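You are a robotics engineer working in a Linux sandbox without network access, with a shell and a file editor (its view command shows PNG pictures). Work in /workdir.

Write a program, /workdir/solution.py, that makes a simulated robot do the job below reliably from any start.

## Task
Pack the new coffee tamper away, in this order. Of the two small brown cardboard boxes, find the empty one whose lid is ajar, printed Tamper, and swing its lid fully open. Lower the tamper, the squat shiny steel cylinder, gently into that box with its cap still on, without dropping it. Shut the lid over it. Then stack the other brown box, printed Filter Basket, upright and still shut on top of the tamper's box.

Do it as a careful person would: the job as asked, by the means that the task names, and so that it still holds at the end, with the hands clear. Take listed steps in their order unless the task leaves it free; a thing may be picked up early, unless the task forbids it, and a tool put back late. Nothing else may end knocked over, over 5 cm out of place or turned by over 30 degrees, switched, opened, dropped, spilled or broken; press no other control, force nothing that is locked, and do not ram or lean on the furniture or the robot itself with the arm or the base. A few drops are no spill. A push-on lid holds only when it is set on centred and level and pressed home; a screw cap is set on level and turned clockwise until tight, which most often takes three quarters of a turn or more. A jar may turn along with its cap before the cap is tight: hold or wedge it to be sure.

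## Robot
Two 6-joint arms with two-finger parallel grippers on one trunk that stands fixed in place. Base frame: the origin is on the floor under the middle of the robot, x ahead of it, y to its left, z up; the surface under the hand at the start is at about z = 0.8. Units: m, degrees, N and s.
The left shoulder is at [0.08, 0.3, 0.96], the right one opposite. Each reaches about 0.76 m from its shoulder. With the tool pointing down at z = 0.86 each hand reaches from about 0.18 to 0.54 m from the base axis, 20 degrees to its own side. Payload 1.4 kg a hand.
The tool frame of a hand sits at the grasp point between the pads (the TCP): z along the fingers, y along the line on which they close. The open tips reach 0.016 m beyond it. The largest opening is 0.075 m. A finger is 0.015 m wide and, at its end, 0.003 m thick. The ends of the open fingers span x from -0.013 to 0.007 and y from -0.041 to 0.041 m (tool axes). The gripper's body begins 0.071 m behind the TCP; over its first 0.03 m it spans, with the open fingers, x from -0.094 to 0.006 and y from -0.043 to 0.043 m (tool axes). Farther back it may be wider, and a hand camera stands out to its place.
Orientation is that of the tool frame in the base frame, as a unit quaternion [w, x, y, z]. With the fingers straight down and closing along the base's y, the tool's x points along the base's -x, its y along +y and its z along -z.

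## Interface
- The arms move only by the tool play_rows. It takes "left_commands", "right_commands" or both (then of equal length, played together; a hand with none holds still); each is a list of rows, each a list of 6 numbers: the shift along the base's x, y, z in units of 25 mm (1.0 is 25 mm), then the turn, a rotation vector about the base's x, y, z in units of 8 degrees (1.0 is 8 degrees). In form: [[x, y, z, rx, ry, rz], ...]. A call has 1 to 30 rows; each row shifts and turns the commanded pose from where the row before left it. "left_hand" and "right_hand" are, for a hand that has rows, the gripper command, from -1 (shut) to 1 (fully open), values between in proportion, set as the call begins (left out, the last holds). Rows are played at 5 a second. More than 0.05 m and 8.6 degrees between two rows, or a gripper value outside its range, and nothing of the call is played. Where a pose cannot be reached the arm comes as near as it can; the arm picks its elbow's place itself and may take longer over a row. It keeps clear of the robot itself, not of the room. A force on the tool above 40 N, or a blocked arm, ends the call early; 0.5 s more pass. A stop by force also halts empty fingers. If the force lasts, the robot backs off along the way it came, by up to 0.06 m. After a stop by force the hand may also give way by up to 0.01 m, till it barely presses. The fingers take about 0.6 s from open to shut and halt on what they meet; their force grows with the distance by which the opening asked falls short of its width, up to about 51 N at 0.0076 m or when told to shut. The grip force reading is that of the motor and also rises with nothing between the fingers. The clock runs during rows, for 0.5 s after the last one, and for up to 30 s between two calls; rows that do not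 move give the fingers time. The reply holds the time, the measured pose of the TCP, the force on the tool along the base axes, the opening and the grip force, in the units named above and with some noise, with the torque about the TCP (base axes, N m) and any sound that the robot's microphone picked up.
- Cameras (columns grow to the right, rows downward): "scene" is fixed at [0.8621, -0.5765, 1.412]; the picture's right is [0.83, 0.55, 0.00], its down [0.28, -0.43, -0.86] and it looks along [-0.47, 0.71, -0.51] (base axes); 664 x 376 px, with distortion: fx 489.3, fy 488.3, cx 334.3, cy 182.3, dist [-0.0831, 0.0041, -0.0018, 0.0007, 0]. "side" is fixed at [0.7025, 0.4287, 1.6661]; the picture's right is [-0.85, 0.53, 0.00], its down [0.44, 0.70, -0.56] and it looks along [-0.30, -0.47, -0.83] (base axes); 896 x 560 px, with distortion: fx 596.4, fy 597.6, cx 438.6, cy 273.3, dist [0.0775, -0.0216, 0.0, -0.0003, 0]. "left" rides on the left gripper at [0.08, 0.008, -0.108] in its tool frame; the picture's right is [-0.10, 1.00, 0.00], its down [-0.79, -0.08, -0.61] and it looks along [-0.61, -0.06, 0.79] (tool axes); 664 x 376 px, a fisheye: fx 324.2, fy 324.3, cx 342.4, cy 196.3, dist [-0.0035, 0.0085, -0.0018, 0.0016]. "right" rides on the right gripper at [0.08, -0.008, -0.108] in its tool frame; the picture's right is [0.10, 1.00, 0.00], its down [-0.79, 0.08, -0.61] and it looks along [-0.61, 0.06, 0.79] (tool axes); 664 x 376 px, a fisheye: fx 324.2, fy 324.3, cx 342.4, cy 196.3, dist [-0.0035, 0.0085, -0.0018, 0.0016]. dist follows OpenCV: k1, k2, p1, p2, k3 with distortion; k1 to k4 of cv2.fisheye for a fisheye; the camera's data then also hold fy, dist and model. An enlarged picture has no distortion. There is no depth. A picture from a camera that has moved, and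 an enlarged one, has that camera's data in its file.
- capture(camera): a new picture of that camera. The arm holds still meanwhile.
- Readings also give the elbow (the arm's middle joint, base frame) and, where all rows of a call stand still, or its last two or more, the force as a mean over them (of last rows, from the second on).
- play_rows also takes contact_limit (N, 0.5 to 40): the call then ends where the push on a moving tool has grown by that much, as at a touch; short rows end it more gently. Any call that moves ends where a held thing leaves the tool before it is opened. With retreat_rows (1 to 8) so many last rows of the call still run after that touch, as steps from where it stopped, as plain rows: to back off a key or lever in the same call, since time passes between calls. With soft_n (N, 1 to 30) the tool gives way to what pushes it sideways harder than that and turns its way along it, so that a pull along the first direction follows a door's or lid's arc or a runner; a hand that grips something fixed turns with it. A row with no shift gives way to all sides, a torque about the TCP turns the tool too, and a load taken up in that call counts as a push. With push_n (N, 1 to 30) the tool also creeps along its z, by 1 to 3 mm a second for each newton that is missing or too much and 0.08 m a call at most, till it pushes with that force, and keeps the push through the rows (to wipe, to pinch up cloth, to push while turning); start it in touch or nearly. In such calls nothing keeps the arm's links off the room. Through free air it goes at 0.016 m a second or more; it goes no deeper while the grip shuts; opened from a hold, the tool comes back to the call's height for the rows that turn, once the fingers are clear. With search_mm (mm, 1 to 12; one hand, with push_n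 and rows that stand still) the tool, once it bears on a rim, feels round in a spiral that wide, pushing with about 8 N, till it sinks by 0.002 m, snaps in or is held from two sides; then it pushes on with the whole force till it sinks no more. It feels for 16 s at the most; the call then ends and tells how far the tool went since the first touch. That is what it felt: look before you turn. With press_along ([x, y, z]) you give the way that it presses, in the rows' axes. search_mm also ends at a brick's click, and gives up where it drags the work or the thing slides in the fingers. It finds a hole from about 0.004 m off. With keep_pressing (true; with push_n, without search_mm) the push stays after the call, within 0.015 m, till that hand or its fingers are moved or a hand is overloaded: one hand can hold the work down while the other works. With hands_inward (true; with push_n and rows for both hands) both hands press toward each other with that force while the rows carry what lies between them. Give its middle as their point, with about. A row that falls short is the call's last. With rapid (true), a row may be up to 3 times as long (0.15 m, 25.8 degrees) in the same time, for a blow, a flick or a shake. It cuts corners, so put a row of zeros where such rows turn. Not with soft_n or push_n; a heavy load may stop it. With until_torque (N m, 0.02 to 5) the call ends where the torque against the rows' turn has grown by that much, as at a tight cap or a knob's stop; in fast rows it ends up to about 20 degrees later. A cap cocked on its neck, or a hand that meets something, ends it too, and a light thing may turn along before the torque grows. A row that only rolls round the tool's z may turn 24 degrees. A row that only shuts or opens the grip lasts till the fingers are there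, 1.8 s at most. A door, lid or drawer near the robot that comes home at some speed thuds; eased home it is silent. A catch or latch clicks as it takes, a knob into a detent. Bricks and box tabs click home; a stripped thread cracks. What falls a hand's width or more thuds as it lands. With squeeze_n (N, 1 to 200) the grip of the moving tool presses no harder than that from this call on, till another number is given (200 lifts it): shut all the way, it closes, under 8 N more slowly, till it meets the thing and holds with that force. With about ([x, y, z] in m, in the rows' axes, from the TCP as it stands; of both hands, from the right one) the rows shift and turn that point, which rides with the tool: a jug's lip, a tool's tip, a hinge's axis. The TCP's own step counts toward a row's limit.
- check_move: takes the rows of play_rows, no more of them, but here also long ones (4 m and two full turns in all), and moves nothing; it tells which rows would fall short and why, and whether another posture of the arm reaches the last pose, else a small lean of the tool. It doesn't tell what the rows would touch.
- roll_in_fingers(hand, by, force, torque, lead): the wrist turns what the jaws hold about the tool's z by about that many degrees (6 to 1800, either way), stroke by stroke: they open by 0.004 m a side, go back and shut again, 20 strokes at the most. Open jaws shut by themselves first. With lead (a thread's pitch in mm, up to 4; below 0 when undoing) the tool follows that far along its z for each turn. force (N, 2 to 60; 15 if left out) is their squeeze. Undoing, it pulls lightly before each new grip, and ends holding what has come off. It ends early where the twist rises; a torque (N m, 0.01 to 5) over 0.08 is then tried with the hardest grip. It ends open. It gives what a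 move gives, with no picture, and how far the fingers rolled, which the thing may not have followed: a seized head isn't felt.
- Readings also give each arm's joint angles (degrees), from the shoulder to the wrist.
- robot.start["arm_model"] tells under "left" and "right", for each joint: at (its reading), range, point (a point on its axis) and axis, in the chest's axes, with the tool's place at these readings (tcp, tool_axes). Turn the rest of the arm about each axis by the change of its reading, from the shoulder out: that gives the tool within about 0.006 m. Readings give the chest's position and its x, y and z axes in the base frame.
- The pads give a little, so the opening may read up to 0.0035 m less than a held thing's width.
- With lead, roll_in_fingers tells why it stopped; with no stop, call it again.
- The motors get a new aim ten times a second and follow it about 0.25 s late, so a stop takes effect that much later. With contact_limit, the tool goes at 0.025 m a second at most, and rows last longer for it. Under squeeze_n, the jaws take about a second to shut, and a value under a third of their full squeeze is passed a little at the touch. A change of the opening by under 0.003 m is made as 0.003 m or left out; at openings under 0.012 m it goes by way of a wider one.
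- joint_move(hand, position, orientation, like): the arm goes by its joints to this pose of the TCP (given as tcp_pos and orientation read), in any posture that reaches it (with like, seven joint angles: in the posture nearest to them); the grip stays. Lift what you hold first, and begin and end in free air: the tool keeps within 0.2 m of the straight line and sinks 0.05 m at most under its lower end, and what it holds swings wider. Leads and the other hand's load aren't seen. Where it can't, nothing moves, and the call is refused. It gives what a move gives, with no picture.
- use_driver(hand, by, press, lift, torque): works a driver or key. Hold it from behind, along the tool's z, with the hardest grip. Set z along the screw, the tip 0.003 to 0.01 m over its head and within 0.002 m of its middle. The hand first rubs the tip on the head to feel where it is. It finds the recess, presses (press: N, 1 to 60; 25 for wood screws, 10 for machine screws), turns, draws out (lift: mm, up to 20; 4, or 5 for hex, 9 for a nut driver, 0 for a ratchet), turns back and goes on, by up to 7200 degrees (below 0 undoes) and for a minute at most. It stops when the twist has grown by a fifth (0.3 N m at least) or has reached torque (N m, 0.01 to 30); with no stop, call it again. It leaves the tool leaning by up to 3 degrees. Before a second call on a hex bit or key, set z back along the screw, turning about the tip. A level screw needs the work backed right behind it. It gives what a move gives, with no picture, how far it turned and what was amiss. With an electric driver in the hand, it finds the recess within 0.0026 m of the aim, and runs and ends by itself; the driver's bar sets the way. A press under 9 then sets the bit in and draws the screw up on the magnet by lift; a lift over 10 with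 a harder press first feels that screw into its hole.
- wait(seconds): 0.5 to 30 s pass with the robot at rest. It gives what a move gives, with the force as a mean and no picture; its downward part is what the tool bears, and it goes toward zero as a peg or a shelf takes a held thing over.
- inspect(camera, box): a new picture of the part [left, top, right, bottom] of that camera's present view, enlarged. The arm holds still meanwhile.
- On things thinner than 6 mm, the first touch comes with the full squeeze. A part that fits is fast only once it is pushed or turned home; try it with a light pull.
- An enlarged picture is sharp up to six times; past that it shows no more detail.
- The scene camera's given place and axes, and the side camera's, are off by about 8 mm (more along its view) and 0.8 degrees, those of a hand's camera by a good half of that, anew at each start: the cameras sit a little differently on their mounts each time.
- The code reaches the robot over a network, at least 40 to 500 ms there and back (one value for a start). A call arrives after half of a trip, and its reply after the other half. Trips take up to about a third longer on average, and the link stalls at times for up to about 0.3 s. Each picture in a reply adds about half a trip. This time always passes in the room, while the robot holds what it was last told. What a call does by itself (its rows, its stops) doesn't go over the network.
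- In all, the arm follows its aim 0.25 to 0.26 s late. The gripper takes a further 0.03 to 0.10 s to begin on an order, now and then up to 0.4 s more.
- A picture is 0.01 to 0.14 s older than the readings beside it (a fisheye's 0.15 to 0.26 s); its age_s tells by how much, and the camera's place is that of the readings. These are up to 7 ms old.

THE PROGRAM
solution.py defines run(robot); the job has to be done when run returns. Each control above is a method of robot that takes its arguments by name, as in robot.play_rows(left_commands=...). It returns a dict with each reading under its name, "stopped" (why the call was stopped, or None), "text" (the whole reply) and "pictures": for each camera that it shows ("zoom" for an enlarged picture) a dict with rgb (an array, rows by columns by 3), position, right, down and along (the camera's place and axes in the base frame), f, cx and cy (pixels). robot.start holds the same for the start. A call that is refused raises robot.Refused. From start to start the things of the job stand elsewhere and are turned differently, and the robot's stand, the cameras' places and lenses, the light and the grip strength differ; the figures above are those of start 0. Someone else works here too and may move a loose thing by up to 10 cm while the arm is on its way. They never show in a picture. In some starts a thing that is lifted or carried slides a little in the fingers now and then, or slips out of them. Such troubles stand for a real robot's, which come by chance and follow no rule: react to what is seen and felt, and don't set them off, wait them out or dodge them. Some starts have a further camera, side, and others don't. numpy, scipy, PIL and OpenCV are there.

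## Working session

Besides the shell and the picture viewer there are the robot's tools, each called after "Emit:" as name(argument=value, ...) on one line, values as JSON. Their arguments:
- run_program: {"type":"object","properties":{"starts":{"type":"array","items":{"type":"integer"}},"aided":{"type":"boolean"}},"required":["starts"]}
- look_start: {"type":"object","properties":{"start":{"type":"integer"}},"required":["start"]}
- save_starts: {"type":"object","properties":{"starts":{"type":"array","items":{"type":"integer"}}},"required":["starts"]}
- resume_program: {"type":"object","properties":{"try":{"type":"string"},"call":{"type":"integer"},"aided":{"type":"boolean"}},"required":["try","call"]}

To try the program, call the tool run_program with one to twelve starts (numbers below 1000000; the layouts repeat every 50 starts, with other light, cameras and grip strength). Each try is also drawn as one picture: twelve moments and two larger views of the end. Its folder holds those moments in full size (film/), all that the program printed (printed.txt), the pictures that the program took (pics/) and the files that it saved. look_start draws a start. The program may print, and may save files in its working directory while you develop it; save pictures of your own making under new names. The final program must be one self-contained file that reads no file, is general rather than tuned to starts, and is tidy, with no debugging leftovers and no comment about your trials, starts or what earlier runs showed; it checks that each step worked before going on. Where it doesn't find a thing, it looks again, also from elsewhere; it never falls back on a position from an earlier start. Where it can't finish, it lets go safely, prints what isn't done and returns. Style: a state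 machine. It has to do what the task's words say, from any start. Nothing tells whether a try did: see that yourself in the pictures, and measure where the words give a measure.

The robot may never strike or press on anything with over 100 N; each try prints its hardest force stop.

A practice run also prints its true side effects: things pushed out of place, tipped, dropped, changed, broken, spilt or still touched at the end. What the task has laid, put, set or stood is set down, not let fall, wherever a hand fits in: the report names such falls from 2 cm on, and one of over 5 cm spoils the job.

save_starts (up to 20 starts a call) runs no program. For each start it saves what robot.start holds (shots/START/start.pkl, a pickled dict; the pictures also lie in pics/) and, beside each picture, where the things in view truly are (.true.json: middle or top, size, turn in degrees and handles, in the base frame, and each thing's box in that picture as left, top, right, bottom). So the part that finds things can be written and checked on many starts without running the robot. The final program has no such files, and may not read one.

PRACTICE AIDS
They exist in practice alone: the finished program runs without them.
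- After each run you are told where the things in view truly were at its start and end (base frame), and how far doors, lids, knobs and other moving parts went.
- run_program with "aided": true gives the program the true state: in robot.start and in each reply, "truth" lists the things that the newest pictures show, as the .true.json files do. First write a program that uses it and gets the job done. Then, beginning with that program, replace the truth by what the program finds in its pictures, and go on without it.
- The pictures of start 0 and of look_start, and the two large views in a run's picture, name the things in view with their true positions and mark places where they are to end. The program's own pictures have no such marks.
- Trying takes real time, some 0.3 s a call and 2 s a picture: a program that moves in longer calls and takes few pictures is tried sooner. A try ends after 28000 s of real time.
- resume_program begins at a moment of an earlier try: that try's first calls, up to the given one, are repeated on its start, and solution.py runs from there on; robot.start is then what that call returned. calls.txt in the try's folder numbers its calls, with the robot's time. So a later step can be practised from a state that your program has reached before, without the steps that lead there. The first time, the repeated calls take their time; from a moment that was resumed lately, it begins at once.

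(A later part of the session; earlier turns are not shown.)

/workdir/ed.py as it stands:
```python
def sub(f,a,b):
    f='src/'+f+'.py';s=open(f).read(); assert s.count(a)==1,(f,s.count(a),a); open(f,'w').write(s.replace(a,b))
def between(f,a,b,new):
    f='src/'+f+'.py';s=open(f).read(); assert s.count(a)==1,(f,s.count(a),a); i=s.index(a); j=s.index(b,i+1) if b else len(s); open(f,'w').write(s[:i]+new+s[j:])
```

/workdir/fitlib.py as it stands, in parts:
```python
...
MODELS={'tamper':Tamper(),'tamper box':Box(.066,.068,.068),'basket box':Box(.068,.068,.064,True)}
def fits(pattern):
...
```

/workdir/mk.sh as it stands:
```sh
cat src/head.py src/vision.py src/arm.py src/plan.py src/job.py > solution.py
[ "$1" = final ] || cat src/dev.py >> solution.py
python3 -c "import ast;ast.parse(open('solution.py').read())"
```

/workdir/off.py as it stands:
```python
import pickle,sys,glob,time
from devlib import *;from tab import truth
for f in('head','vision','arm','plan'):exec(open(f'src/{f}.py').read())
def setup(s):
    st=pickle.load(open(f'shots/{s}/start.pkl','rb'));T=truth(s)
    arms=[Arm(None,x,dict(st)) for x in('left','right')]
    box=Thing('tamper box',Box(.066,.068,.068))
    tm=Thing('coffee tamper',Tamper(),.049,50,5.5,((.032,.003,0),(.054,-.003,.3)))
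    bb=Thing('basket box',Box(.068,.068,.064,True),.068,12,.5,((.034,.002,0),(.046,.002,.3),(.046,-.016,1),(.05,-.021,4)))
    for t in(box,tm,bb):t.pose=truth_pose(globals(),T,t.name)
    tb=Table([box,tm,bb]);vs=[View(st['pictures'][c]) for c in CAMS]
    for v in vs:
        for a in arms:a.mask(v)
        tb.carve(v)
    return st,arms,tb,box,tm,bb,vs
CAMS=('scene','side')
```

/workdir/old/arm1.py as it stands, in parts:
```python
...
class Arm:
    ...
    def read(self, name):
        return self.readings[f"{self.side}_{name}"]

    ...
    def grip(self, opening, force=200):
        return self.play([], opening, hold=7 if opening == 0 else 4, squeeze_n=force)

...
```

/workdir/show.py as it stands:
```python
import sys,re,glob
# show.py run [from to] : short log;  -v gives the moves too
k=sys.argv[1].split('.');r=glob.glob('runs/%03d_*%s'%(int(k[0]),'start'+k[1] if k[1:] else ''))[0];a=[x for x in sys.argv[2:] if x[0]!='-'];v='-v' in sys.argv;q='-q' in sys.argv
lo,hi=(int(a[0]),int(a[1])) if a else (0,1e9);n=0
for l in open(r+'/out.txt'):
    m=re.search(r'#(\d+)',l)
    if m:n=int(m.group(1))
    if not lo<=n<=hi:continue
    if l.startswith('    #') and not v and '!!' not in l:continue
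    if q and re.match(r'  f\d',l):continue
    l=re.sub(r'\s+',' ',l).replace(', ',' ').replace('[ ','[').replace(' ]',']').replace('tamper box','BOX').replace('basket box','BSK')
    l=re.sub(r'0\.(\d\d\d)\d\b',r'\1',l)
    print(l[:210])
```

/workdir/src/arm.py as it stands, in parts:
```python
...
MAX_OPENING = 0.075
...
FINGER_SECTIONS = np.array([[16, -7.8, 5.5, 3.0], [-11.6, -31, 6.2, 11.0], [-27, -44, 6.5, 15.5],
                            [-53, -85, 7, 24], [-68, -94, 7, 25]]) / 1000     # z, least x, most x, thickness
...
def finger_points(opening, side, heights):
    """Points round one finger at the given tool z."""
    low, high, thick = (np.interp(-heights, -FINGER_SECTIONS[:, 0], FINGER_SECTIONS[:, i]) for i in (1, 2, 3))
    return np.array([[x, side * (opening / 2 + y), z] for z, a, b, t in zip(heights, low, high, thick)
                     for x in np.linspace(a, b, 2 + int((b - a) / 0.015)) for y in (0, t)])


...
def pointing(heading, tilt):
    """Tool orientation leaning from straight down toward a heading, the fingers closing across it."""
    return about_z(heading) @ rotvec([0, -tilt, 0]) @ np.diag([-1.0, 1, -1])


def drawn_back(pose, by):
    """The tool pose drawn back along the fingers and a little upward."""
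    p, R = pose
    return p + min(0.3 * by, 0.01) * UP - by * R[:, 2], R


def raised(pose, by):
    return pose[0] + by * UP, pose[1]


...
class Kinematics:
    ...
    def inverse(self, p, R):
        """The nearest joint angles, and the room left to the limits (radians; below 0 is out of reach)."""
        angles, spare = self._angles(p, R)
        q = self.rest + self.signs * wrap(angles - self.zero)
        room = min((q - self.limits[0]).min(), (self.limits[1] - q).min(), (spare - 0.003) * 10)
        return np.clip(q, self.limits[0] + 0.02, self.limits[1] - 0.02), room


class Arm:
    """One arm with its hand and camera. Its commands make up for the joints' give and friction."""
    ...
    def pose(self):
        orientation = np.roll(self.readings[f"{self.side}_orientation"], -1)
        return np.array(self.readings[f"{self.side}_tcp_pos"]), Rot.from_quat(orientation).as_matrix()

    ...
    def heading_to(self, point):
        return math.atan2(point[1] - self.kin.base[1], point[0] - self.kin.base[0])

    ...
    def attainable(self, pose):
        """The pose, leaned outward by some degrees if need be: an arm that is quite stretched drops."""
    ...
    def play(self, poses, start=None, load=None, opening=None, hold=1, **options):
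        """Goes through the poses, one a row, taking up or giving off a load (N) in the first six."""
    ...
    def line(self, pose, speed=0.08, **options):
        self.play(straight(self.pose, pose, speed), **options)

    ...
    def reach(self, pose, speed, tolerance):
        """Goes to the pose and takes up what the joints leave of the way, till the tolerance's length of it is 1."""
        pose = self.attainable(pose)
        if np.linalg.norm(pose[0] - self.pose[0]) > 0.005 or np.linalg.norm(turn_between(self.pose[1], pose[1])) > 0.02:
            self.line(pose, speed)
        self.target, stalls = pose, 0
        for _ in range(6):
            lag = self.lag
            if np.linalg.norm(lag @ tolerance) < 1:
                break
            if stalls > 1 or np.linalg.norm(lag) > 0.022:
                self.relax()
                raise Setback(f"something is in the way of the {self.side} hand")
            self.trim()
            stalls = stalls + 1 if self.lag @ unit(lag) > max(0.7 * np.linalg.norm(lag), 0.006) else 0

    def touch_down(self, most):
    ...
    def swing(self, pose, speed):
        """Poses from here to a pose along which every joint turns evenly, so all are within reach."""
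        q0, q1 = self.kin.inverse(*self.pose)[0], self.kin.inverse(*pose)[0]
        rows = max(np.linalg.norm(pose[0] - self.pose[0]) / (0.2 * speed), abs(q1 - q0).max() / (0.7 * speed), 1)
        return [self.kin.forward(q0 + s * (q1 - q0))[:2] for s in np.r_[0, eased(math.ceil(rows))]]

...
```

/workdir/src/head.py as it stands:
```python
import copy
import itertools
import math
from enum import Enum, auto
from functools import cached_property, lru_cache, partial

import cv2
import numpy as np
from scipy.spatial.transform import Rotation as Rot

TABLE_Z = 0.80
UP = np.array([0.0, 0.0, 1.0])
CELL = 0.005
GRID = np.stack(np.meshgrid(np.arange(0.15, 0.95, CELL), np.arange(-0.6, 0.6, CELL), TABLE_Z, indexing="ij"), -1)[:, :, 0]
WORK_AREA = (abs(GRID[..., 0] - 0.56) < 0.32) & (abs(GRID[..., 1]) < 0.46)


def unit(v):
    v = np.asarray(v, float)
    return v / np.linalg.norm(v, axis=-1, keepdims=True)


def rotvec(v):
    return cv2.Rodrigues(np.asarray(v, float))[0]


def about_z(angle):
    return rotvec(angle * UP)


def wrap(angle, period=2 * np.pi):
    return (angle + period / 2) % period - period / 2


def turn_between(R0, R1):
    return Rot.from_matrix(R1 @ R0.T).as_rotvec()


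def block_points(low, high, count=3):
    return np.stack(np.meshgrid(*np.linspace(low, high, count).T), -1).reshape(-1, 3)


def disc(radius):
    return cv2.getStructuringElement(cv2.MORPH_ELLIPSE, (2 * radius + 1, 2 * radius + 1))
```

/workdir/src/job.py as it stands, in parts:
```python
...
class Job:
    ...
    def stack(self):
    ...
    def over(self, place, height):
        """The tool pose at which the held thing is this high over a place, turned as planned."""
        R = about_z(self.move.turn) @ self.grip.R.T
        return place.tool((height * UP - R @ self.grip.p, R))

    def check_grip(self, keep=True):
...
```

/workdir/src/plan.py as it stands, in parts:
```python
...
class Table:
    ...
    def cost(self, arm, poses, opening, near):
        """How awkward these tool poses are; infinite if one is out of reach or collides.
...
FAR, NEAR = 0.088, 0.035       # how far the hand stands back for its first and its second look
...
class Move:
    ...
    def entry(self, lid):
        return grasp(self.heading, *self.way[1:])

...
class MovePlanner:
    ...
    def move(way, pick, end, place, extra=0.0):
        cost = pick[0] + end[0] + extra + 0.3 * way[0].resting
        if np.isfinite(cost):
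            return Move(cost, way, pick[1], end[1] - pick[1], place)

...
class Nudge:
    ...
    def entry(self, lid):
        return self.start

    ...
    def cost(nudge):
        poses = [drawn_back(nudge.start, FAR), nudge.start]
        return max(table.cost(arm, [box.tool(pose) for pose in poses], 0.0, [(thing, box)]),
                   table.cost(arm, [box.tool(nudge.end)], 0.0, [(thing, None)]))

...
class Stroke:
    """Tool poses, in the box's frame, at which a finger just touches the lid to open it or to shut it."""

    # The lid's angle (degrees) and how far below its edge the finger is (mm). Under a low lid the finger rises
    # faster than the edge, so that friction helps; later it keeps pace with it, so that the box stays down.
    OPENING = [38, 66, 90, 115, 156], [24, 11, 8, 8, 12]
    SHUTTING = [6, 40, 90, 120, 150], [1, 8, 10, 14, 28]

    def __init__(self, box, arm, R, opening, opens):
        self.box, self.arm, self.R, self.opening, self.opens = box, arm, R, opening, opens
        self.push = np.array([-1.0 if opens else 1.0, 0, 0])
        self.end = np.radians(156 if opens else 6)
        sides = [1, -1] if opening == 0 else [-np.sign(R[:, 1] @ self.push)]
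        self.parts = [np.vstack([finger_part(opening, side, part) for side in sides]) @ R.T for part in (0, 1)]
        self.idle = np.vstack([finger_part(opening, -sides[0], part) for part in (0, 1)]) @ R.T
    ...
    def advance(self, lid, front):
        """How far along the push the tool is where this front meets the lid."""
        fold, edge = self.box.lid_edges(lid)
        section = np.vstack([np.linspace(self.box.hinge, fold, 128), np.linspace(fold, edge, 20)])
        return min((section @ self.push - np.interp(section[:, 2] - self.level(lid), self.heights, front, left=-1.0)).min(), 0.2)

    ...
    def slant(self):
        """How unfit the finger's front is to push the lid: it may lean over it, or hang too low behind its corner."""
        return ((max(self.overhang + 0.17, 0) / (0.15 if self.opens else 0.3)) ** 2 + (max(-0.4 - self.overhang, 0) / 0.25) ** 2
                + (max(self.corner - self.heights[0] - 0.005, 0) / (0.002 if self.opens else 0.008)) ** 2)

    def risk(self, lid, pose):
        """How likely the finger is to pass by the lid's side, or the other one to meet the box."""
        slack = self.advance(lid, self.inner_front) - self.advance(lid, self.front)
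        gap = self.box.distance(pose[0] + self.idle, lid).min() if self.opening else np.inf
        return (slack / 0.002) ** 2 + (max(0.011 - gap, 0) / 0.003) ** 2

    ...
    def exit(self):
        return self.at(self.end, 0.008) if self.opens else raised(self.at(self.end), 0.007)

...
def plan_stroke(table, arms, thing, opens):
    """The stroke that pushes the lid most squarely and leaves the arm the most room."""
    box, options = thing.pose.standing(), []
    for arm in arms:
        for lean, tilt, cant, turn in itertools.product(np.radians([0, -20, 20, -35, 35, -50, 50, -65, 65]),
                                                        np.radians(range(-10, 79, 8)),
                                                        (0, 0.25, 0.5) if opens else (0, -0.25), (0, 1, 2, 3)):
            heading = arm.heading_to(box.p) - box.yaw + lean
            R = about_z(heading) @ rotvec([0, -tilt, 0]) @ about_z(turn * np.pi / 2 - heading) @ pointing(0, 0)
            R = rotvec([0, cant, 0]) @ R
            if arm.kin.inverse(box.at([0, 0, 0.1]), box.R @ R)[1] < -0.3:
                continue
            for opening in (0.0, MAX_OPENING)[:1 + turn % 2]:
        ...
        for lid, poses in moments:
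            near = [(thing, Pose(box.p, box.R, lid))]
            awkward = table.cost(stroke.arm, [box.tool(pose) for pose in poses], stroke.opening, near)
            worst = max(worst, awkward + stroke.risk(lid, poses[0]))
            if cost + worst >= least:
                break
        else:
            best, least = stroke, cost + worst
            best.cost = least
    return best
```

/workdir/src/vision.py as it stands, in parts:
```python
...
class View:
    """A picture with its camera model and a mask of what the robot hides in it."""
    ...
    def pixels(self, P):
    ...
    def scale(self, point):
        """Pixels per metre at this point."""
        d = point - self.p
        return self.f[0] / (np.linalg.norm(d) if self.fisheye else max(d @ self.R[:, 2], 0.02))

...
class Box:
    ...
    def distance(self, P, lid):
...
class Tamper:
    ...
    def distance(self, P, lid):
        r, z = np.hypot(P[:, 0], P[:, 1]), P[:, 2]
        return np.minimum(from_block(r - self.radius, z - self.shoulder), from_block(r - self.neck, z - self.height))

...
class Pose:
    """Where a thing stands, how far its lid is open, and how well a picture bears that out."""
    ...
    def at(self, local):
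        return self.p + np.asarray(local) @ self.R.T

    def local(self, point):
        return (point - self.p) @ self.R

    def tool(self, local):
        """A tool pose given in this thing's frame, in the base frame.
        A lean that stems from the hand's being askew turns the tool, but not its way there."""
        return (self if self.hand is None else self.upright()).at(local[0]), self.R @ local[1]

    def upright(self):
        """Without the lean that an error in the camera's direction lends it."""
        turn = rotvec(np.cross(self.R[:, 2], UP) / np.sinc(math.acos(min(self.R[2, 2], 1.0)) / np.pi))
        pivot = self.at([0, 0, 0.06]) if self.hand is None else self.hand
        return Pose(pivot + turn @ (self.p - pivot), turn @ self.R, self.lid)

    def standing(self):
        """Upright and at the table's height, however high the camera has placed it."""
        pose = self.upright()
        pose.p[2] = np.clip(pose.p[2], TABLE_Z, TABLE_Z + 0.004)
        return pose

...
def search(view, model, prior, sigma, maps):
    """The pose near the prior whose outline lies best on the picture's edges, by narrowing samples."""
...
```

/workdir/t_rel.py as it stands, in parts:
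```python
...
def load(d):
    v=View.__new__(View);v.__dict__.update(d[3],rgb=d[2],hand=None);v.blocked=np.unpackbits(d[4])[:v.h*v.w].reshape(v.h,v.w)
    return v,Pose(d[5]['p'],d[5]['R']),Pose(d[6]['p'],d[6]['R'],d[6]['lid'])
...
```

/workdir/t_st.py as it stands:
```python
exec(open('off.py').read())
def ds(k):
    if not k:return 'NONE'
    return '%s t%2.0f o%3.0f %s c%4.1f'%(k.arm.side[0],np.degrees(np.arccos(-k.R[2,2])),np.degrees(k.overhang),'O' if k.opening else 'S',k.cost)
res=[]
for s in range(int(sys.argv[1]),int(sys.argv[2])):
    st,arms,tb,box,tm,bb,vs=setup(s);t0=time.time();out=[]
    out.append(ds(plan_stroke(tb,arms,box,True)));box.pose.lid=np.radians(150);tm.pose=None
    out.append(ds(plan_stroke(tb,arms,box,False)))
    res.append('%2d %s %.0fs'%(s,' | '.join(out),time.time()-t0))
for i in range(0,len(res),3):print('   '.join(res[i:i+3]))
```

```bash
cd /workdir && cat > e10.py <<'E'
from ed import *
sub('plan','''        """How likely the finger is to pass by the lid's side, or the other one to meet the box."""''','''        """How likely the finger is to pass by the lid's side, or the other one to meet the box or what is in it."""''')
sub('plan','''        gap = self.box.distance(pose[0] + self.idle, lid).min() if self.opening else np.inf
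''','''        gap = min(self.box.distance(pose[0] + self.idle, angle).min() for angle in (lid, 0)) if self.opening else np.inf
''')
sub('arm','''            if stalls > 1 or np.linalg.norm(lag) > 0.022:''','''            if stalls > 2 or np.linalg.norm(lag) > 0.022:''')
sub('arm','''            stalls = stalls + 1 if self.lag @ unit(lag) > max(0.7 * np.linalg.norm(lag), 0.006) else 0
''','''            left = self.lag @ unit(lag)
            stalls = stalls + 1 + (left > 0.006) if left > max(0.7 * np.linalg.norm(lag), 0.0025) else 0
''')
sub('job','''        """The tool pose at which the held thing is this high over a place, turned as planned."""
        R = about_z(self.move.turn) @ self.grip.R.T
        return place.tool((height * UP - R @ self.grip.p, R))
''','''        """The tool pose at which the held thing's foot is this high over a place, turned as planned."""
        R = about_z(self.move.turn) @ self.grip.R.T
        p, R = place.tool((height * UP - R @ self.grip.p, R))
        leaned = self.move.arm.attainable((p, R))[1]
        return p + (R - leaned) @ self.grip.p, leaned
''')
E
python3 e10.py && sh mk.sh && timeout 570 python3 t_st.py 0 50 2>&1 | cut -c1-120
```

```text
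 0 l t30 o-14 O c 0.4 | l t30 o -7 O c 0.5 1s    1 r t38 o-12 S c 0.6 | r t52 o  1 O c 2.8 1s    2 l t54 o -3 O c 2.0 | 
 3 l t47 o -9 O c 1.0 | r t22 o-21 O c 0.3 1s    4 r t22 o-10 O c 0.3 | r t22 o -6 O c 0.5 1s    5 r t22 o -8 O c 0.7 | 
 6 l t30 o-10 S c 0.4 | r t14 o -7 O c 0.2 1s    7 r t22 o-12 O c 0.3 | r t22 o -5 O c 0.5 1s    8 l t70 o -9 O c 2.1 | 
 9 r t22 o -9 O c 0.4 | r t22 o -8 O c 0.3 1s   10 r t30 o -9 O c 0.3 | r t21 o -5 O c 0.6 1s   11 l t70 o-10 O c 2.2 | 
12 r t22 o -9 O c 0.3 | r t22 o -8 O c 0.4 1s   13 l t70 o -9 O c 2.4 | r t22 o-21 O c 0.4 1s   14 r t22 o-11 O c 0.4 | 
15 l t30 o -9 O c 0.4 | r t14 o-14 O c 0.3 1s   16 l t62 o-16 O c 1.2 | r t30 o -8 S c 0.4 1s   17 l t62 o-10 O c 1.1 | 
18 r t30 o -7 O c 1.1 | r t22 o-15 O c 0.3 1s   19 r t30 o 16 O c19.9 | r t30 o-13 S c 0.5 1s   20 l t38 o-10 S c 0.4 | 
21 r t44 o -9 S c 0.7 | r t46 o 48 S c14.7 2s   22 r t30 o-13 S c 0.5 | r t46 o 48 S c13.0 2s   23 r t22 o-22 O c 0.4 | 
24 r t22 o-19 O c 0.3 | l t38 o -5 O c 0.5 1s   25 r t22 o-10 O c 0.2 | l t38 o-11 S c 0.4 1s   26 r t31 o -9 O c 0.8 | 
27 r t30 o-11 O c 0.6 | r t22 o -7 O c 0.2 1s   28 r t30 o-13 S c 0.4 | r t30 o 31 S c 7.5 2s   29 r t22 o-21 O c 0.4 | 
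30 r t30 o-11 O c 0.7 | r t30 o -8 O c 0.3 1s   31 r t18 o-11 O c 0.4 | r t14 o -7 O c 0.3 1s   32 l t46 o -8 S c 0.7 | 
33 r t38 o -7 O c 1.1 | r t30 o-17 O c 0.3 1s   34 r t22 o-22 O c 0.2 | r t22 o 23 S c 4.5 2s   35 r t30 o-12 O c 0.4 | 
36 l t38 o -7 O c 0.7 | r t22 o-20 O c 0.3 1s   37 r t38 o -7 O c 0.6 | r t38 o-11 O c 0.6 1s   38 r t18 o-11 O c 0.4 | 
39 l t46 o-11 S c 0.6 | r t22 o-10 O c 0.2 1s   40 r t37 o -4 O c 1.8 | r t22 o-18 O c 0.3 1s   41 r t22 o -9 O c 0.3 | 
42 r t22 o -7 O c 0.4 | r t22 o -5 O c 0.4 1s   43 r t30 o-12 O c 0.5 | r t30 o -9 O c 0.4 1s   44 l t32 o-11 O c 0.6 | 
45 r t22 o -8 O c 0.4 | r t22 o -9 O c 0.3 1s   46 r t22 o-11 O c 0.2 | r t30 o -5 O c 0.8 1s   47 r t22 o-22 O c 0.2 | 
48 l t38 o-14 O c 0.6 | r t22 o-18 O c 0.3 1s   49 r t39 o -9 O c 0.7 | l t30 o-12 S c 0.5 1s
```

```bash
cd /workdir && python3 show.py 24.22 119 137 -v | cut -c1-150 | grep -v "^ f" | head -14;  python3 show.py 24.28 120 133 -v | cut -c1-150| grep -v "^ f"
```

```text
 #120 t213 r n5 [699 -199 888] lag [-3.5 -0.9 -1.4] F [5.2 -0.2 0.1] op 0.0 0.0 | B[565 -206 834]/0 L150.0 [672 157 832]/0 
 #122 t218 r n17 [652 -202 918] lag [0.2 0.2 -0.9] F [7.3 -0.5 -0.6] op 0.0 0.0 | B[565 -206 834]/0 L150.0 [672 157 832]/0 
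 #123 t220 r n10 [621 -203 940] lag [-3.2 0.2 -5.1] F [5.6 0.4 0.2] op 0.0 0.1 | B[565 -206 834]/0 L126.7 [672 157 832]/0 
 #124 t222 r n8 [594 -203 946] lag [-4.8 -0.9 -9.3] F [5.7 0.2 2.2] op 0.0 0.1 | B[565 -206 834]/0 L94.6 [672 157 832]/0 
 #125 t225 r n11 [573 -203 942] lag [-8.6 -1.7 -16.1] F [7.2 -0.4 4.9] op 0.0 0.0 | B[565 -206 834]/0 L76.1 [672 157 832]/0 
 #126 t228 r n13 [0.531 -205 0.891] lag [16.8 0.3 18.9] F [-0.3 -0.4 2.1] op 0.0 0.0 | B[569 -206 834]/0 L8.0 [672 157 832]/0 
 #127 t234 r n26 [0.543 -206 882] lag [-4.4 1.1 7.5] F [3.7 -0.6 2.3] op 0.0 0.1 | B[569 -206 834]/0 L-0.0 [672 157 832]/0 !! ['heard: thud'] 
 #128 t236 r n7 [543 -206 0.882] lag [-4.6 0.9 5.4] F [-0.9 -0.7 2.8] op 0.0 0.0 | B[569 -206 834]/0 L-0.0 [672 157 832]/0 
 #129 t238 r n7 [544 -206 0.882] lag [-6. 0.9 2.9] F [1.4 -0.7 3.7] op 0.0 0.1 | B[569 -206 834]/0 L-0.0 [672 157 832]/0 
 #130 t240 r n7 [547 -0.206 881] lag [-8.5 0.4 0.8] F [-0.8 -0.2 4.6] op 0.0 0.1 | B[569 -206 834]/0 L-0.0 [672 157 832]/0 
 #131 t242 r n7 [548 -205 881] lag [-9.5 -0.2 -1.5] F [0.3 -0.5 3.4] op 0.0 0.1 | B[569 -206 834]/0 L-0.0 [672 157 832]/0 
 #132 t244 r n7 [0.55 -205 881] lag [-11.4 -0. -3.8] F [0.6 0.4 3.3] op 0.0 0.0 | B[569 -206 834]/0 L-0.0 [672 157 832]/0 
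 #133 t246 r n7 [552 -204 0.881] lag [-13.7 -0.8 -6.1] F [0.1 -0.5 3.4] op 0.0 0.0 | B[569 -206 834]/0 L-0.0 [672 157 832]/0 
 #134 t248 r n7 [561 -205 881] lag [-9.3 1. -0.5] F [-4.6 1.3 0.4] op 0.0 0.1 | B[569 -206 834]/0 L-0.0 [672 157 832]/0 
 #121 t242 r n3 [624 -188 926] lag [1.7 -0.7 1.3] F [1.8 0.9 -0.4] op 0.0 0.1 | B[532 -188 834]/0 L147.4 [666 247 832]/0 
 #122 t243 r n3 [626 -189 931] lag [-1.1 0.4 -3.1] F [5.6 3.0 1.2] op 0.0 0.1 | B[532 -188 834]/0 L147.4 [666 247 832]/0 
 #123 t245 r n3 [625 -189 929] lag [0.2 -0. -0.9] F [-3.0 -0.6 1.0] op 0.0 0.1 | B[532 -188 834]/0 L147.4 [666 247 832]/0 
 #125 t248 r n9 [647 -192 888] lag [-0.1 0.2 2.3] F [-5.8 -1.3 0.4] op 0.0 0.1 | B[532 -188 834]/0 L147.4 [666 247 832]/0 
 #127 t252 r n16 [615 -192 921] lag [-0.9 -1. 0.3] F [7.7 1.6 1.9] op 0.0 0.0 | B[532 -188 834]/0 L145.8 [666 247 832]/0 
 #128 t255 r n10 [585 -193 944] lag [-3.2 -0.5 -5.2] F [9.1 1.6 2.5] op 0.0 0.0 | B[532 -188 834]/0 L116.0 [666 247 832]/0 
 #129 t257 r n8 [559 -193 0.949] lag [-4.2 -0.4 -8.4] F [5.9 1.7 4.7] op 0.0 0.1 | B[532 -188 834]/0 L91.1 [666 247 832]/0 
 #130 t260 r n11 [533 -192 942] lag [-2.7 -1.6 -12.] F [2.3 0.7 5.9] op 0.0 0.2 | B[532 -188 834]/0 L66.4 [666 247 832]/0 
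 #131 t263 r n12 [504 -195 887] lag [11.8 0.7 25.8] F [5.8 0.9 -0.8] op 0.0 0.1 | B[536 -188 834]/0 L0.2 [666 247 832]/0 !! ['heard: thud'] 
 #132 t270 r n27 [508 -196 894] lag [-0.8 1.6 -1.2] F [5.1 1.3 0.8] op 0.0 0.1 | B[536 -188 834]/0 L0.2 [666 247 832]/0 
 #133 t272 r n7 [508 -195 891] lag [-0.8 1.1 -0.7] F [1.1 -1.4 1.9] op 0.0 0.2 | B[536 -188 834]/0 L0.2 [666 247 832]/0 
```

```bash
cd /workdir && cat src/head.py src/vision.py src/arm.py > solution.py && cat >> solution.py <<'E'
import pickle
def run(robot):
    rd=dict(robot.start);a=Arm(robot,'right',rd)
    cam=np.array(robot.start['pictures']['scene']['position'])
    a.line(raised(a.pose,.1));out=[]
    p=np.array([.56,-.33,1.17]);d=unit(cam-p)
    def frame(z,x):
        z=unit(z);x=unit(x-z*(x@z));return np.array([x,np.cross(z,x),z]).T
    side=unit(np.cross(d,UP))
    for name,R in [('tip',frame(d,UP)),('side',frame(-side*1.0+[.2,0,0],UP)),('back',frame(-side*1.0+[.2,0,0],-d+.3*UP)),('diag',frame(-side+.2*d,-d+1.2*UP))]:
        print(name,a.kin.inverse(p,R))
        if a.kin.inverse(p,R)[1]<0: continue
        a.play(a.swing((p,R),.15))
        v=View(robot.capture(camera='scene')['pictures']['scene']);c=v.pixels(a.pose[0]-.025*a.pose[1][:,2]);h=np.array([664,376])*.2
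        k=np.clip(c-h,0,[664,376]-2*h)
        pic=robot.inspect(camera='scene',box=np.r_[k,k+2*h].astype(int).tolist())['pictures']['zoom']
        out.append((name,pic,a.pose,a.opening))
    pickle.dump(out,open('fing.pkl','wb'))
E
echo ok
```

```text
ok
```

Emit:
run_program(starts=[0], aided=true)

```text
start 0: the program ran to its end; ended at 9 s after 4 calls; force stops 0; side effects: none; picture: runs/025_start0/film.png
truly, at the start (base frame, m): tamper box lid middle [0.422, -0.026, 0.894], turned to 44.3 degrees (shut 0.0, open 150.0); coffee tamper middle [0.651, 0.008, 0.845], turned -70.0 degrees; tamper box middle [0.417, -0.029, 0.834], turned 122.0 degrees; basket box middle [0.696, 0.19, 0.832], turned -74.0 degrees; tamping mat middle [0.56, -0.38, 0.803], turned -86.0 degrees; espresso cup middle [0.525, 0.46, 0.828], turned 180.0 degrees; espresso cup middle [0.54, 0.55, 0.828], turned 110.0 degrees; milk pitcher middle [0.651, 0.435, 0.847], turned 60.0 degrees; basket box lid middle [0.7, 0.191, 0.864], turned to -0.0 degrees (shut 0.0, open 150.0); teaspoon middle [0.715, -0.41, 0.807], turned -10.0 degrees; kitchen scale middle [0.58, -0.61, 0.809], turned -90.0 degrees; bubble wrap middle [0.644, 0.031, 0.803], its own corners [[0.595, 0.128, 0.809], [0.597, -0.067, 0.809], [0.703, -0.07, 0.803], [0.695, 0.129, 0.803]], 100% lying open; kitchen scale tare button middle [0.494, -0.665, 0.819], slid to -0.0 (shut 0.0, open 0.002); tamper cap middle [0.651, 0.008, 0.818], turned -70.0 degrees; sugar bowl middle [0.74, -0.495, 0.82], turned -90.0 degrees
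truly, at the end (base frame, m): tamper box lid middle [0.422, -0.026, 0.894], turned to 44.3 degrees (shut 0.0, open 150.0); coffee tamper middle [0.651, 0.008, 0.845], turned -70.0 degrees; tamper box middle [0.417, -0.029, 0.834], turned 122.0 degrees; basket box middle [0.696, 0.19, 0.832], turned -74.0 degrees; espresso cup middle [0.525, 0.46, 0.828], turned 180.0 degrees; espresso cup middle [0.54, 0.55, 0.828], turned 110.0 degrees; milk pitcher middle [0.651, 0.435, 0.847], turned 60.0 degrees; basket box lid middle [0.7, 0.191, 0.864], turned to -0.0 degrees (shut 0.0, open 150.0); tamping mat middle [0.56, -0.38, 0.803], turned -86.0 degrees; bubble wrap middle [0.644, 0.031, 0.803], its own corners [[0.595, 0.128, 0.809], [0.597, -0.067, 0.809], [0.703, -0.07, 0.803], [0.695, 0.129, 0.803]], 100% lying open; tamper cap middle [0.651, 0.008, 0.818], turned -70.0 degrees; teaspoon middle [0.715, -0.41, 0.807], turned -10.0 degrees; sugar bowl middle [0.74, -0.495, 0.82], turned -90.0 degrees
truly, parts that move: tamper box lid turns from 0 (shut) to 150 (open) degrees: 44.3 at the start, 44.3 to 44.3 on the way, 44.3 at the end; basket box lid turns from 0 (shut) to 150 (open) degrees: -0 at the start, -0 to -0 on the way, -0 at the end; kitchen scale tare button slides from 0 (shut) to 2 (open) mm: -0 at the start, -0 to -0 on the way, -0 at the end
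tip (array([ 0.10937081,  0.63196874,  1.95788529, -1.51588974,  2.22145592,
        2.03948852]), np.float64(-0.5899002789986927))
side (array([-0.36164519,  0.28314437,  1.88232824, -0.59465844,  0.45934022,
       -2.03948852]), np.float64(-1.082108323650404))
back (array([-0.40427729,  0.37926261,  1.52617882, -0.33462726,  0.41670811,
        1.30699071]), np.float64(0.38180152830929687))
diag (array([-0.38565565,  0.41044133,  1.78099124, -0.84757978,  0.47746845,
        2.03948852]), np.float64(-0.3982021291962248))
```

```bash
cd /workdir && cat src/head.py src/vision.py src/arm.py > solution.py && cat >> solution.py <<'E'
import pickle
def run(robot):
    rd=dict(robot.start);a=Arm(robot,'right',rd)
    cam=np.array(robot.start['pictures']['scene']['position'])
    a.line(raised(a.pose,.1));out=[];v0=View(robot.start['pictures']['scene'])
    def frame(z,x):
        z=unit(z);x=unit(x-z*(x@z));return np.array([x,np.cross(z,x),z]).T
    for name,t in [('y',[0,1,0]),('-x',[-1,0,0]),('diag',[-1,1,0]),('tip',[0,0,1]),('tipdiag',[-.6,.6,.5]),('xy',[.6,1,0.2])]:
        best=(-9,)
        for p in block_points([.45,-.45,1.02],[.65,-.2,1.2],4):
            uv=v0.pixels(p)
            if not(70<uv[0]<600 and 50<uv[1]<330):continue
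            for s in (1,-1):
              for ang in np.radians(range(0,360,20)):
                R=frame(cam-p,UP)@about_z(ang)@frame(np.array(t,float)*[1,s,1],np.array([.1,.2,.9])+[.5,0,0]).T
                c=min(a.kin.inverse(p,R)[1],.2)-np.linalg.norm(cam-p)*.5
                if c>best[0]:best=(c,p,R,s)
        _,p,R,s=best
        if a.kin.inverse(p,R)[1]<0: print(name,'no');continue
        a.play(a.swing((p,R),.15))
        c=v0.pixels(a.pose[0]-.02*a.pose[1][:,2]);h=np.array([664,376])*.17
        k=np.clip(c-h,0,[664,376]-2*h)
        pic=robot.inspect(camera='scene',box=np.r_[k,k+2*h].astype(int).tolist())['pictures']['zoom']
        out.append((name,pic,a.pose,a.opening))
    pickle.dump(out,open('fing.pkl','wb'))
E
echo ok
```

```text
ok
```

Emit:
run_program(starts=[0])

```text
start 0: the program ran to its end; ended at 38 s after 14 calls; force stops 0; side effects: none; picture: runs/026_start0/film.png
truly, at the start (base frame, m): tamper box lid middle [0.422, -0.026, 0.894], turned to 44.3 degrees (shut 0.0, open 150.0); coffee tamper middle [0.651, 0.008, 0.845], turned -70.0 degrees; tamper box middle [0.417, -0.029, 0.834], turned 122.0 degrees; basket box middle [0.696, 0.19, 0.832], turned -74.0 degrees; tamping mat middle [0.56, -0.38, 0.803], turned -86.0 degrees; espresso cup middle [0.525, 0.46, 0.828], turned 180.0 degrees; espresso cup middle [0.54, 0.55, 0.828], turned 110.0 degrees; milk pitcher middle [0.651, 0.435, 0.847], turned 60.0 degrees; basket box lid middle [0.7, 0.191, 0.864], turned to -0.0 degrees (shut 0.0, open 150.0); teaspoon middle [0.715, -0.41, 0.807], turned -10.0 degrees; kitchen scale middle [0.58, -0.61, 0.809], turned -90.0 degrees; bubble wrap middle [0.644, 0.031, 0.803], its own corners [[0.595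, 0.128, 0.809], [0.597, -0.067, 0.809], [0.703, -0.07, 0.803], [0.695, 0.129, 0.803]], 100% lying open; kitchen scale tare button middle [0.494, -0.665, 0.819], slid to -0.0 (shut 0.0, open 0.002); tamper cap middle [0.651, 0.008, 0.818], turned -70.0 degrees; sugar bowl middle [0.74, -0.495, 0.82], turned -90.0 degrees
truly, at the end (base frame, m): tamper box lid middle [0.422, -0.026, 0.894], turned to 44.3 degrees (shut 0.0, open 150.0); coffee tamper middle [0.651, 0.008, 0.845], turned -70.0 degrees; tamper box middle [0.417, -0.029, 0.834], turned 122.0 degrees; basket box middle [0.696, 0.19, 0.832], turned -74.0 degrees; espresso cup middle [0.525, 0.46, 0.828], turned 180.0 degrees; espresso cup middle [0.54, 0.55, 0.828], turned 110.0 degrees; milk pitcher middle [0.651, 0.435, 0.847], turned 60.0 degrees; basket box lid middle [0.7, 0.191, 0.864], turned to -0.0 degrees (shut 0.0, open 150.0); bubble wrap middle [0.644, 0.031, 0.803], its own corners [[0.595, 0.128, 0.809], [0.597, -0.067, 0.809], [0.703, -0.07, 0.803], [0.695, 0.129, 0.803]], 100% lying open; tamper cap middle [0.651, 0.008, 0.818], turned -70.0 degrees; sugar bowl middle [0.74, -0.495, 0.82], turned -90.0 degrees; teaspoon middle [0.715, -0.41, 0.807], turned -10.0 degrees; tamping mat middle [0.56, -0.38, 0.803], turned -86.0 degrees; kitchen scale middle [0.58, -0.61, 0.809], turned -90.0 degrees; jar lid middle [0.98, -0.47, 0.904], turned -100.0 degrees
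truly, parts that move: tamper box lid turns from 0 (shut) to 150 (open) degrees: 44.3 at the start, 44.3 to 44.3 on the way, 44.3 at the end; basket box lid turns from 0 (shut) to 150 (open) degrees: -0 at the start, -0 to -0 on the way, -0 at the end; kitchen scale tare button slides from 0 (shut) to 2 (open) mm: -0 at the start, -0 to -0 on the way, -0 at the end
```

```bash
cd /workdir && cat > t_f.py <<'E'
from fitlib import *
ims=[]
for name,pic,(p,R),op in pickle.load(open('runs/026_start0/fing.pkl','rb')):
    v=View(pic);im=(255*(pic['rgb'][:,:,::-1]/255.)**.55).astype(np.uint8).copy()
    c=v.pixels(p-.02*R[:,2]);S=4.2*1000/v.scale(p)/1.3
    M=np.array([[S,0,225-S*c[0]],[0,S,200-S*c[1]]]);im=cv2.warpAffine(im,M,(450,400))
    for s in(1,-1):
        for u in v.pixels(p+finger_points(op,s,FINGER_SECTIONS[:,0])@R.T): cv2.circle(im,tuple((u@M[:,:2].T+M[:,2]).round().astype(int)),1,(0,255,0),-1)
    cv2.putText(im,name+' '+str((unit(v.p-p)@R).round(2)),(4,14),0,.5,(0,0,255),1);ims.append(im)
while len(ims)<6:ims.append(0*im)
cv2.imwrite('v/a.png',np.vstack([np.hstack(ims[:3]),np.hstack(ims[3:])]))
E
python3 t_f.py
```

```text
(no output)
```

View /workdir/v/a.png

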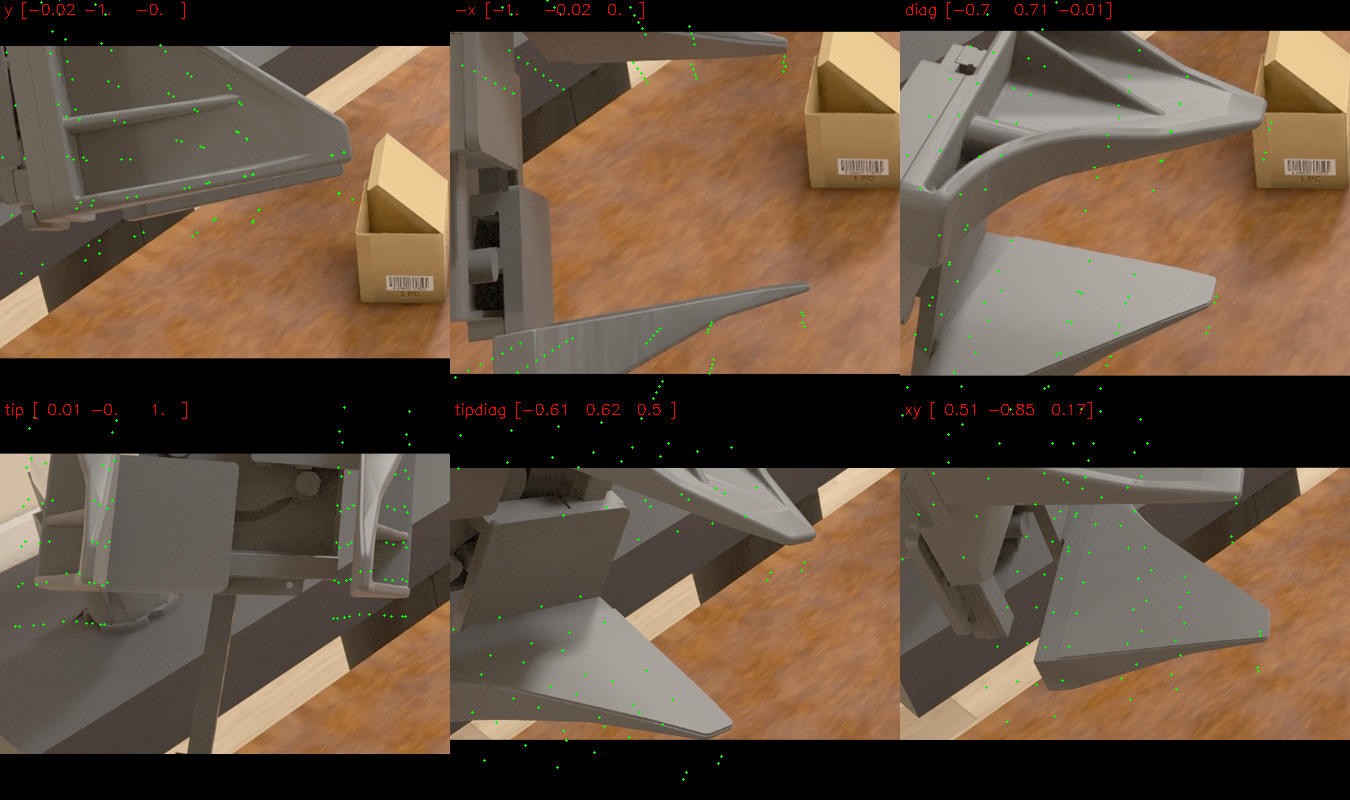

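```bash
cd /workdir && cat > t_con.py <<'E'
from fitlib import *
import re
M=MODELS['tamper box'];D=[]
for r in sorted(glob.glob('runs/02[0134]_*')):
    log,st=pickle.load(open(r+'/log.pkl','rb'));F=pickle.load(open(r+'/fits.pkl','rb'))
    state=None
    for l in open(r+'/out.txt'):
        if l.startswith('=='):state=l.split()[1];box=None;L=[]
        elif l.startswith('  plan'):plan=l[7:].strip()
        elif state=='SHUT_LID' and l.startswith('  f'):
            f=F[int(l.split()[0][1:])];n,k,s,p=log[f['n']-1];h=k['camera']
            box=Pose(f['p'],f['R'],f['lid']);box.hand=np.array(s[h+'_tcp_pos']);b0=f['truth']['tamper box']['centre']
        elif state=='SHUT_LID' and l.startswith('    #') and box:
            n,k,s,p=log[int(l.split()[0][1:])-1]
            if h+'_commands' not in k or any(k[h+'_commands'][-1])==0:continue
            m=re.search(r'L([\d.]+)',l)
            P=np.array(s[h+'_tcp_pos']);R=Rot.from_quat(np.roll(s[h+'_orientation'],-1)).as_matrix()
            fresh='tamper box lid' in [t['name'] for t in s['truth']]
            if m: D.append((r[5:]+plan,box.upright().local(P),box.R.T@R,max(s[h+'_opening'],0),float(m.group(1)),fresh))
pickle.dump(D,open('v/con.pkl','wb'))
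def contact(p,R,op,S):
    z=np.arange(.016,-.055,-.001);lo,hi,th=(np.interp(-z,-S[:,0],S[:,i]) for i in(1,2,3))
    u=np.linspace(0,1,12)[:,None];P=np.vstack([np.stack([lo+u*(hi-lo),s*(op/2+t*th)+0*u,z+0*u],-1).reshape(-1,3) for s in(1,-1) for t in(0,1)])
    Q=p+P@R.T-M.hinge;ok=(abs(Q[:,1])<.034)&(np.hypot(Q[:,0],Q[:,2])<.064)
    return np.degrees(np.arctan2(Q[ok,2],Q[ok,0])%(2*np.pi)),P[ok]
last=None
for name,p,R,op,lid,fresh in D:
    a,P=contact(p,R,op,FINGER_SECTIONS);a=np.where(a>lid-45,a,999)
    if name!=last:
        show=abs(int(re.search(r'over (-?\d+)',name).group(1))+5)>11
        if show:print('\n',name[:11],name[-22:],R[0].round(2),end=' ')
    last=name
    if show:print('%.0f%s/%s'%(lid,'' if fresh else '?','%.0f@%.0f'%(a.min(),1000*P[a.argmin(),2]) if len(a) else '-'),end=' ')
E
python3 t_con.py | cut -c1-170
```

```text
 021_start14 2', 'over -17', 0.075) [0.04 0.95 0.32] 129/132@4 101/104@16 75/77@16 52/54@16 29/30@16 7/7@16 
 024_start13 2', 'over -22', 0.075) [ 0.   -0.93  0.38] 128/129@-3 100/100@16 77/78@16 51/51@16 31/32@16 6/6@16 
 024_start14 2', 'over -19', 0.075) [ 0.02 -0.94  0.34] 129/128@3 102/101@16 78/77@16 55/54@16 31/31@16 5/5@16 
 024_start21 46', 'over 16', 0.075) [-0.09  0.97 -0.22] 134/136@-3 96/96@-8 77/78@3 53/53@16 30/30@16 6/7@16 
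 024_start22 t 48', 'over 50', 0.0) [ 0.68  0.05 -0.73] 150/- 127/116@15 95/90@14 76/71@14 8/6@16 
 024_start28 t 38', 'over 40', 0.0) [ 0.79 -0.03 -0.61] 146/129@-6 116/110@12 91/86@13 66/62@14 0/0@16 0/7@16 
 024_start34  14', 'over 7', 0.075) [-0.01  0.99 -0.12] 124/125@-6 103/103@7 78/78@16 55/54@16 31/30@16 6/6@16 
 024_start47 t 8', 'over 8', 0.075) [-0.01  0.98 -0.2 ] 150/999@16 116/71@-17 114/73@16 102/57@12 88/43@3 1/7@16 
```

```bash
cd /workdir && cat t_st.py | cut -c1-250; cat > e11.py <<'E'
from ed import *
sub('plan','SHUTTING = [6, 40, 90, 120, 150], [1, 8, 10, 14, 28]','SHUTTING = [6, 40, 90, 150], [1, 8, 11, 19]')
sub('plan','np.radians([0, -20, 20, -35, 35, -50, 50, -65, 65])','np.radians([0, -20, 20, -35, 35, -50, 50, -65, 65, -78, 78, -90, 90])')
sub('plan','            best.cost = least\n','            best.cost = least; best.worst = worst\n')
E
python3 e11.py; for i in 19 21 22 28 34 47; do python3 t_st.py $i $((i+1)); echo; done
```

```text
exec(open('off.py').read())
def ds(k):
    if not k:return 'NONE'
    return '%s t%2.0f o%3.0f %s c%4.1f'%(k.arm.side[0],np.degrees(np.arccos(-k.R[2,2])),np.degrees(k.overhang),'O' if k.opening else 'S',k.cost)
res=[]
for s in range(int(sys.argv[1]),int(sys.argv[2])):
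    st,arms,tb,box,tm,bb,vs=setup(s);t0=time.time();out=[]
    out.append(ds(plan_stroke(tb,arms,box,True)));box.pose.lid=np.radians(150);tm.pose=None
    out.append(ds(plan_stroke(tb,arms,box,False)))
    res.append('%2d %s %.0fs'%(s,' | '.join(out),time.time()-t0))
for i in range(0,len(res),3):print('   '.join(res[i:i+3]))
19 r t30 o 16 O c19.9 | r t30 o-13 S c 0.5 1s

21 r t44 o -9 S c 0.7 | r t66 o 28 O c12.3 2s

22 r t30 o-13 S c 0.5 | r t40 o 42 S c11.2 2s

28 r t30 o-13 S c 0.4 | r t30 o 31 S c 7.1 2s

34 r t22 o-22 O c 0.2 | r t22 o 23 S c 4.6 2s

47 r t22 o-22 O c 0.2 | r t22 o 23 S c 4.6 2s
```

```bash
cd /workdir && cat > t_st3.py <<'E'
exec(open('off.py').read())
for s in map(int,sys.argv[1:]):
    st,arms,tb,thing,tm,bb,vs=setup(s);opens=s==19
    if not opens:thing.pose.lid=np.radians(150);tm.pose=None
    box=thing.pose.standing();arm=arms[1];O=[]
    for lean,tilt,cant,turn in itertools.product(np.radians(range(-90,91,13)),np.radians(range(-10,87,8)),(0,.25,.5) if opens else (0,-.25,.25),range(4)):
        heading=arm.heading_to(box.p)-box.yaw+lean
        R=rotvec([0,cant,0])@about_z(heading)@rotvec([0,-tilt,0])@about_z(turn*np.pi/2-heading)@pointing(0,0)
        if arm.kin.inverse(box.at([0,0,.1]),box.R@R)[1]<-.1:continue
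        for op in (0.,MAX_OPENING)[:1+turn%2]:
            k=Stroke(thing.model,arm,R,op,opens)
            if k.overhang>np.radians(26):continue
            ms=[(l,[k.at(l)]) for l in np.linspace(box.lid,k.end,7)]+[(l,[drawn_back(p,by) for by in(0,.02,FAR)]) for l,p in((box.lid,k.entry(box.lid)),(k.end,k.exit()))]
            rooms=[min(arm.kin.inverse(*box.tool(p))[1] for p in ps) for l,ps in ms]
            if min(rooms)<.0:continue
            c=[tb.cost(arm,[box.tool(p) for p in ps],op,[(thing,Pose(box.p,box.R,l))]) for l,ps in ms]
            sl=max(k.advance(l,k.inner_front)-k.advance(l,k.front) for l,ps in ms)
            gap=min(min(k.box.distance(ps[0][0]+k.idle,a).min() for a in(l,0)) for l,ps in ms) if op else .099
            O.append((k.slant()+min(max(c),8)+max(k.risk(l,ps[0]) for l,ps in ms),'le%4.0f t%3.0f c%5.2f tu%d %s o%3.0f cor%2.0f room%.2f cost%4.1f@%d slack%3.0f gap%3.0f'%(np.degrees(lean),np.degrees(tilt),cant,turn,'O' if op else 'S',np.degrees(k.overhang),1000*(k.corner-k.heights[0]),min(rooms),max(c),np.argmax(c),sl*1000,gap*1000)))
    print(s,len(O))
    for c,t in sorted(O)[:6]:print('  %.1f'%c,t)
E
python3 t_st3.py 21 22 28 34 19
```

```text
21 250
  8.1 le -25 t 70 c 0.25 tu2 S o -5 cor 5 room0.33 cost inf@0 slack  0 gap 99
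  8.2 le -25 t 86 c 0.00 tu2 S o -1 cor 2 room0.25 cost inf@0 slack  0 gap 99
  8.5 le -25 t 54 c 0.25 tu3 S o-11 cor 3 room0.62 cost inf@0 slack  1 gap 99
  8.6 le -25 t 78 c 0.25 tu2 S o  4 cor 0 room0.02 cost inf@0 slack  0 gap 99
  8.8 le -25 t 78 c 0.00 tu2 S o -9 cor12 room0.56 cost inf@0 slack  0 gap 99
  9.3 le -25 t 62 c 0.25 tu2 S o-13 cor14 room0.58 cost inf@0 slack  0 gap 99
22 321
  8.1 le -12 t 70 c 0.25 tu2 S o -5 cor 5 room0.16 cost inf@0 slack  0 gap 99
  8.2 le -12 t 86 c 0.00 tu2 S o -1 cor 3 room0.10 cost inf@0 slack  0 gap 99
  8.5 le -12 t 54 c 0.25 tu3 S o-11 cor 3 room0.39 cost inf@0 slack  1 gap 99
  8.8 le -12 t 78 c 0.00 tu2 S o -9 cor12 room0.32 cost inf@0 slack  0 gap 99
  9.0 le  40 t 62 c-0.25 tu1 S o  7 cor 0 room0.03 cost inf@0 slack  0 gap 99
  9.3 le -12 t 62 c 0.25 tu2 S o-13 cor14 room0.34 cost inf@0 slack  0 gap 99
28 437
  5.4 le  53 t 54 c-0.25 tu3 O o 12 cor 0 room0.09 cost 3.6@7 slack  0 gap 10
  7.8 le  53 t 62 c-0.25 tu3 O o 20 cor 0 room0.33 cost 3.4@7 slack  0 gap  7
  8.1 le  53 t 46 c-0.25 tu1 O o -6 cor 0 room0.09 cost inf@0 slack  0 gap 12
  8.2 le -12 t 70 c 0.25 tu2 S o -3 cor 5 room0.12 cost inf@0 slack  0 gap 99
  8.4 le  40 t 54 c-0.25 tu1 S o  1 cor 0 room0.02 cost inf@0 slack  0 gap 99
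  8.4 le  53 t 78 c-0.25 tu2 S o  2 cor 0 room0.18 cost inf@0 slack  0 gap 99
34 575
  4.2 le  53 t 14 c 0.25 tu2 S o 23 cor 0 room0.17 cost 0.4@7 slack  0 gap 99
  4.2 le   1 t 22 c 0.00 tu2 S o 23 cor 0 room0.17 cost 0.4@7 slack  0 gap 99
  4.3 le -12 t 22 c 0.00 tu2 S o 23 cor 0 room0.15 cost 0.5@7 slack  0 gap 99
  4.3 le  14 t 22 c 0.00 tu2 S o 23 cor 0 room0.13 cost 0.7@7 slack  0 gap 99
  4.4 le   1 t 38 c-0.25 tu2 S o 25 cor 0 room0.27 cost 0.3@7 slack  0 gap 99
  4.4 le  66 t 22 c 0.25 tu2 S o 24 cor 0 room0.14 cost 0.7@7 slack  0 gap 99
19 356
  8.1 le -12 t 70 c 0.00 tu1 S o-20 cor 3 room0.56 cost inf@0 slack  0 gap 99
  8.1 le -12 t 78 c 0.00 tu3 S o-12 cor 0 room0.43 cost inf@0 slack  0 gap 99
  8.1 le -12 t 78 c 0.00 tu1 S o-12 cor 0 room0.46 cost inf@0 slack  0 gap 99
  8.1 le -12 t 70 c 0.00 tu3 S o-20 cor 4 room0.38 cost inf@0 slack  0 gap 99
  8.1 le -12 t 86 c 0.25 tu1 S o-18 cor 1 room0.55 cost inf@0 slack  1 gap 99
  8.1 le -12 t 86 c 0.25 tu3 S o-18 cor 2 room0.39 cost inf@0 slack  1 gap 99
```

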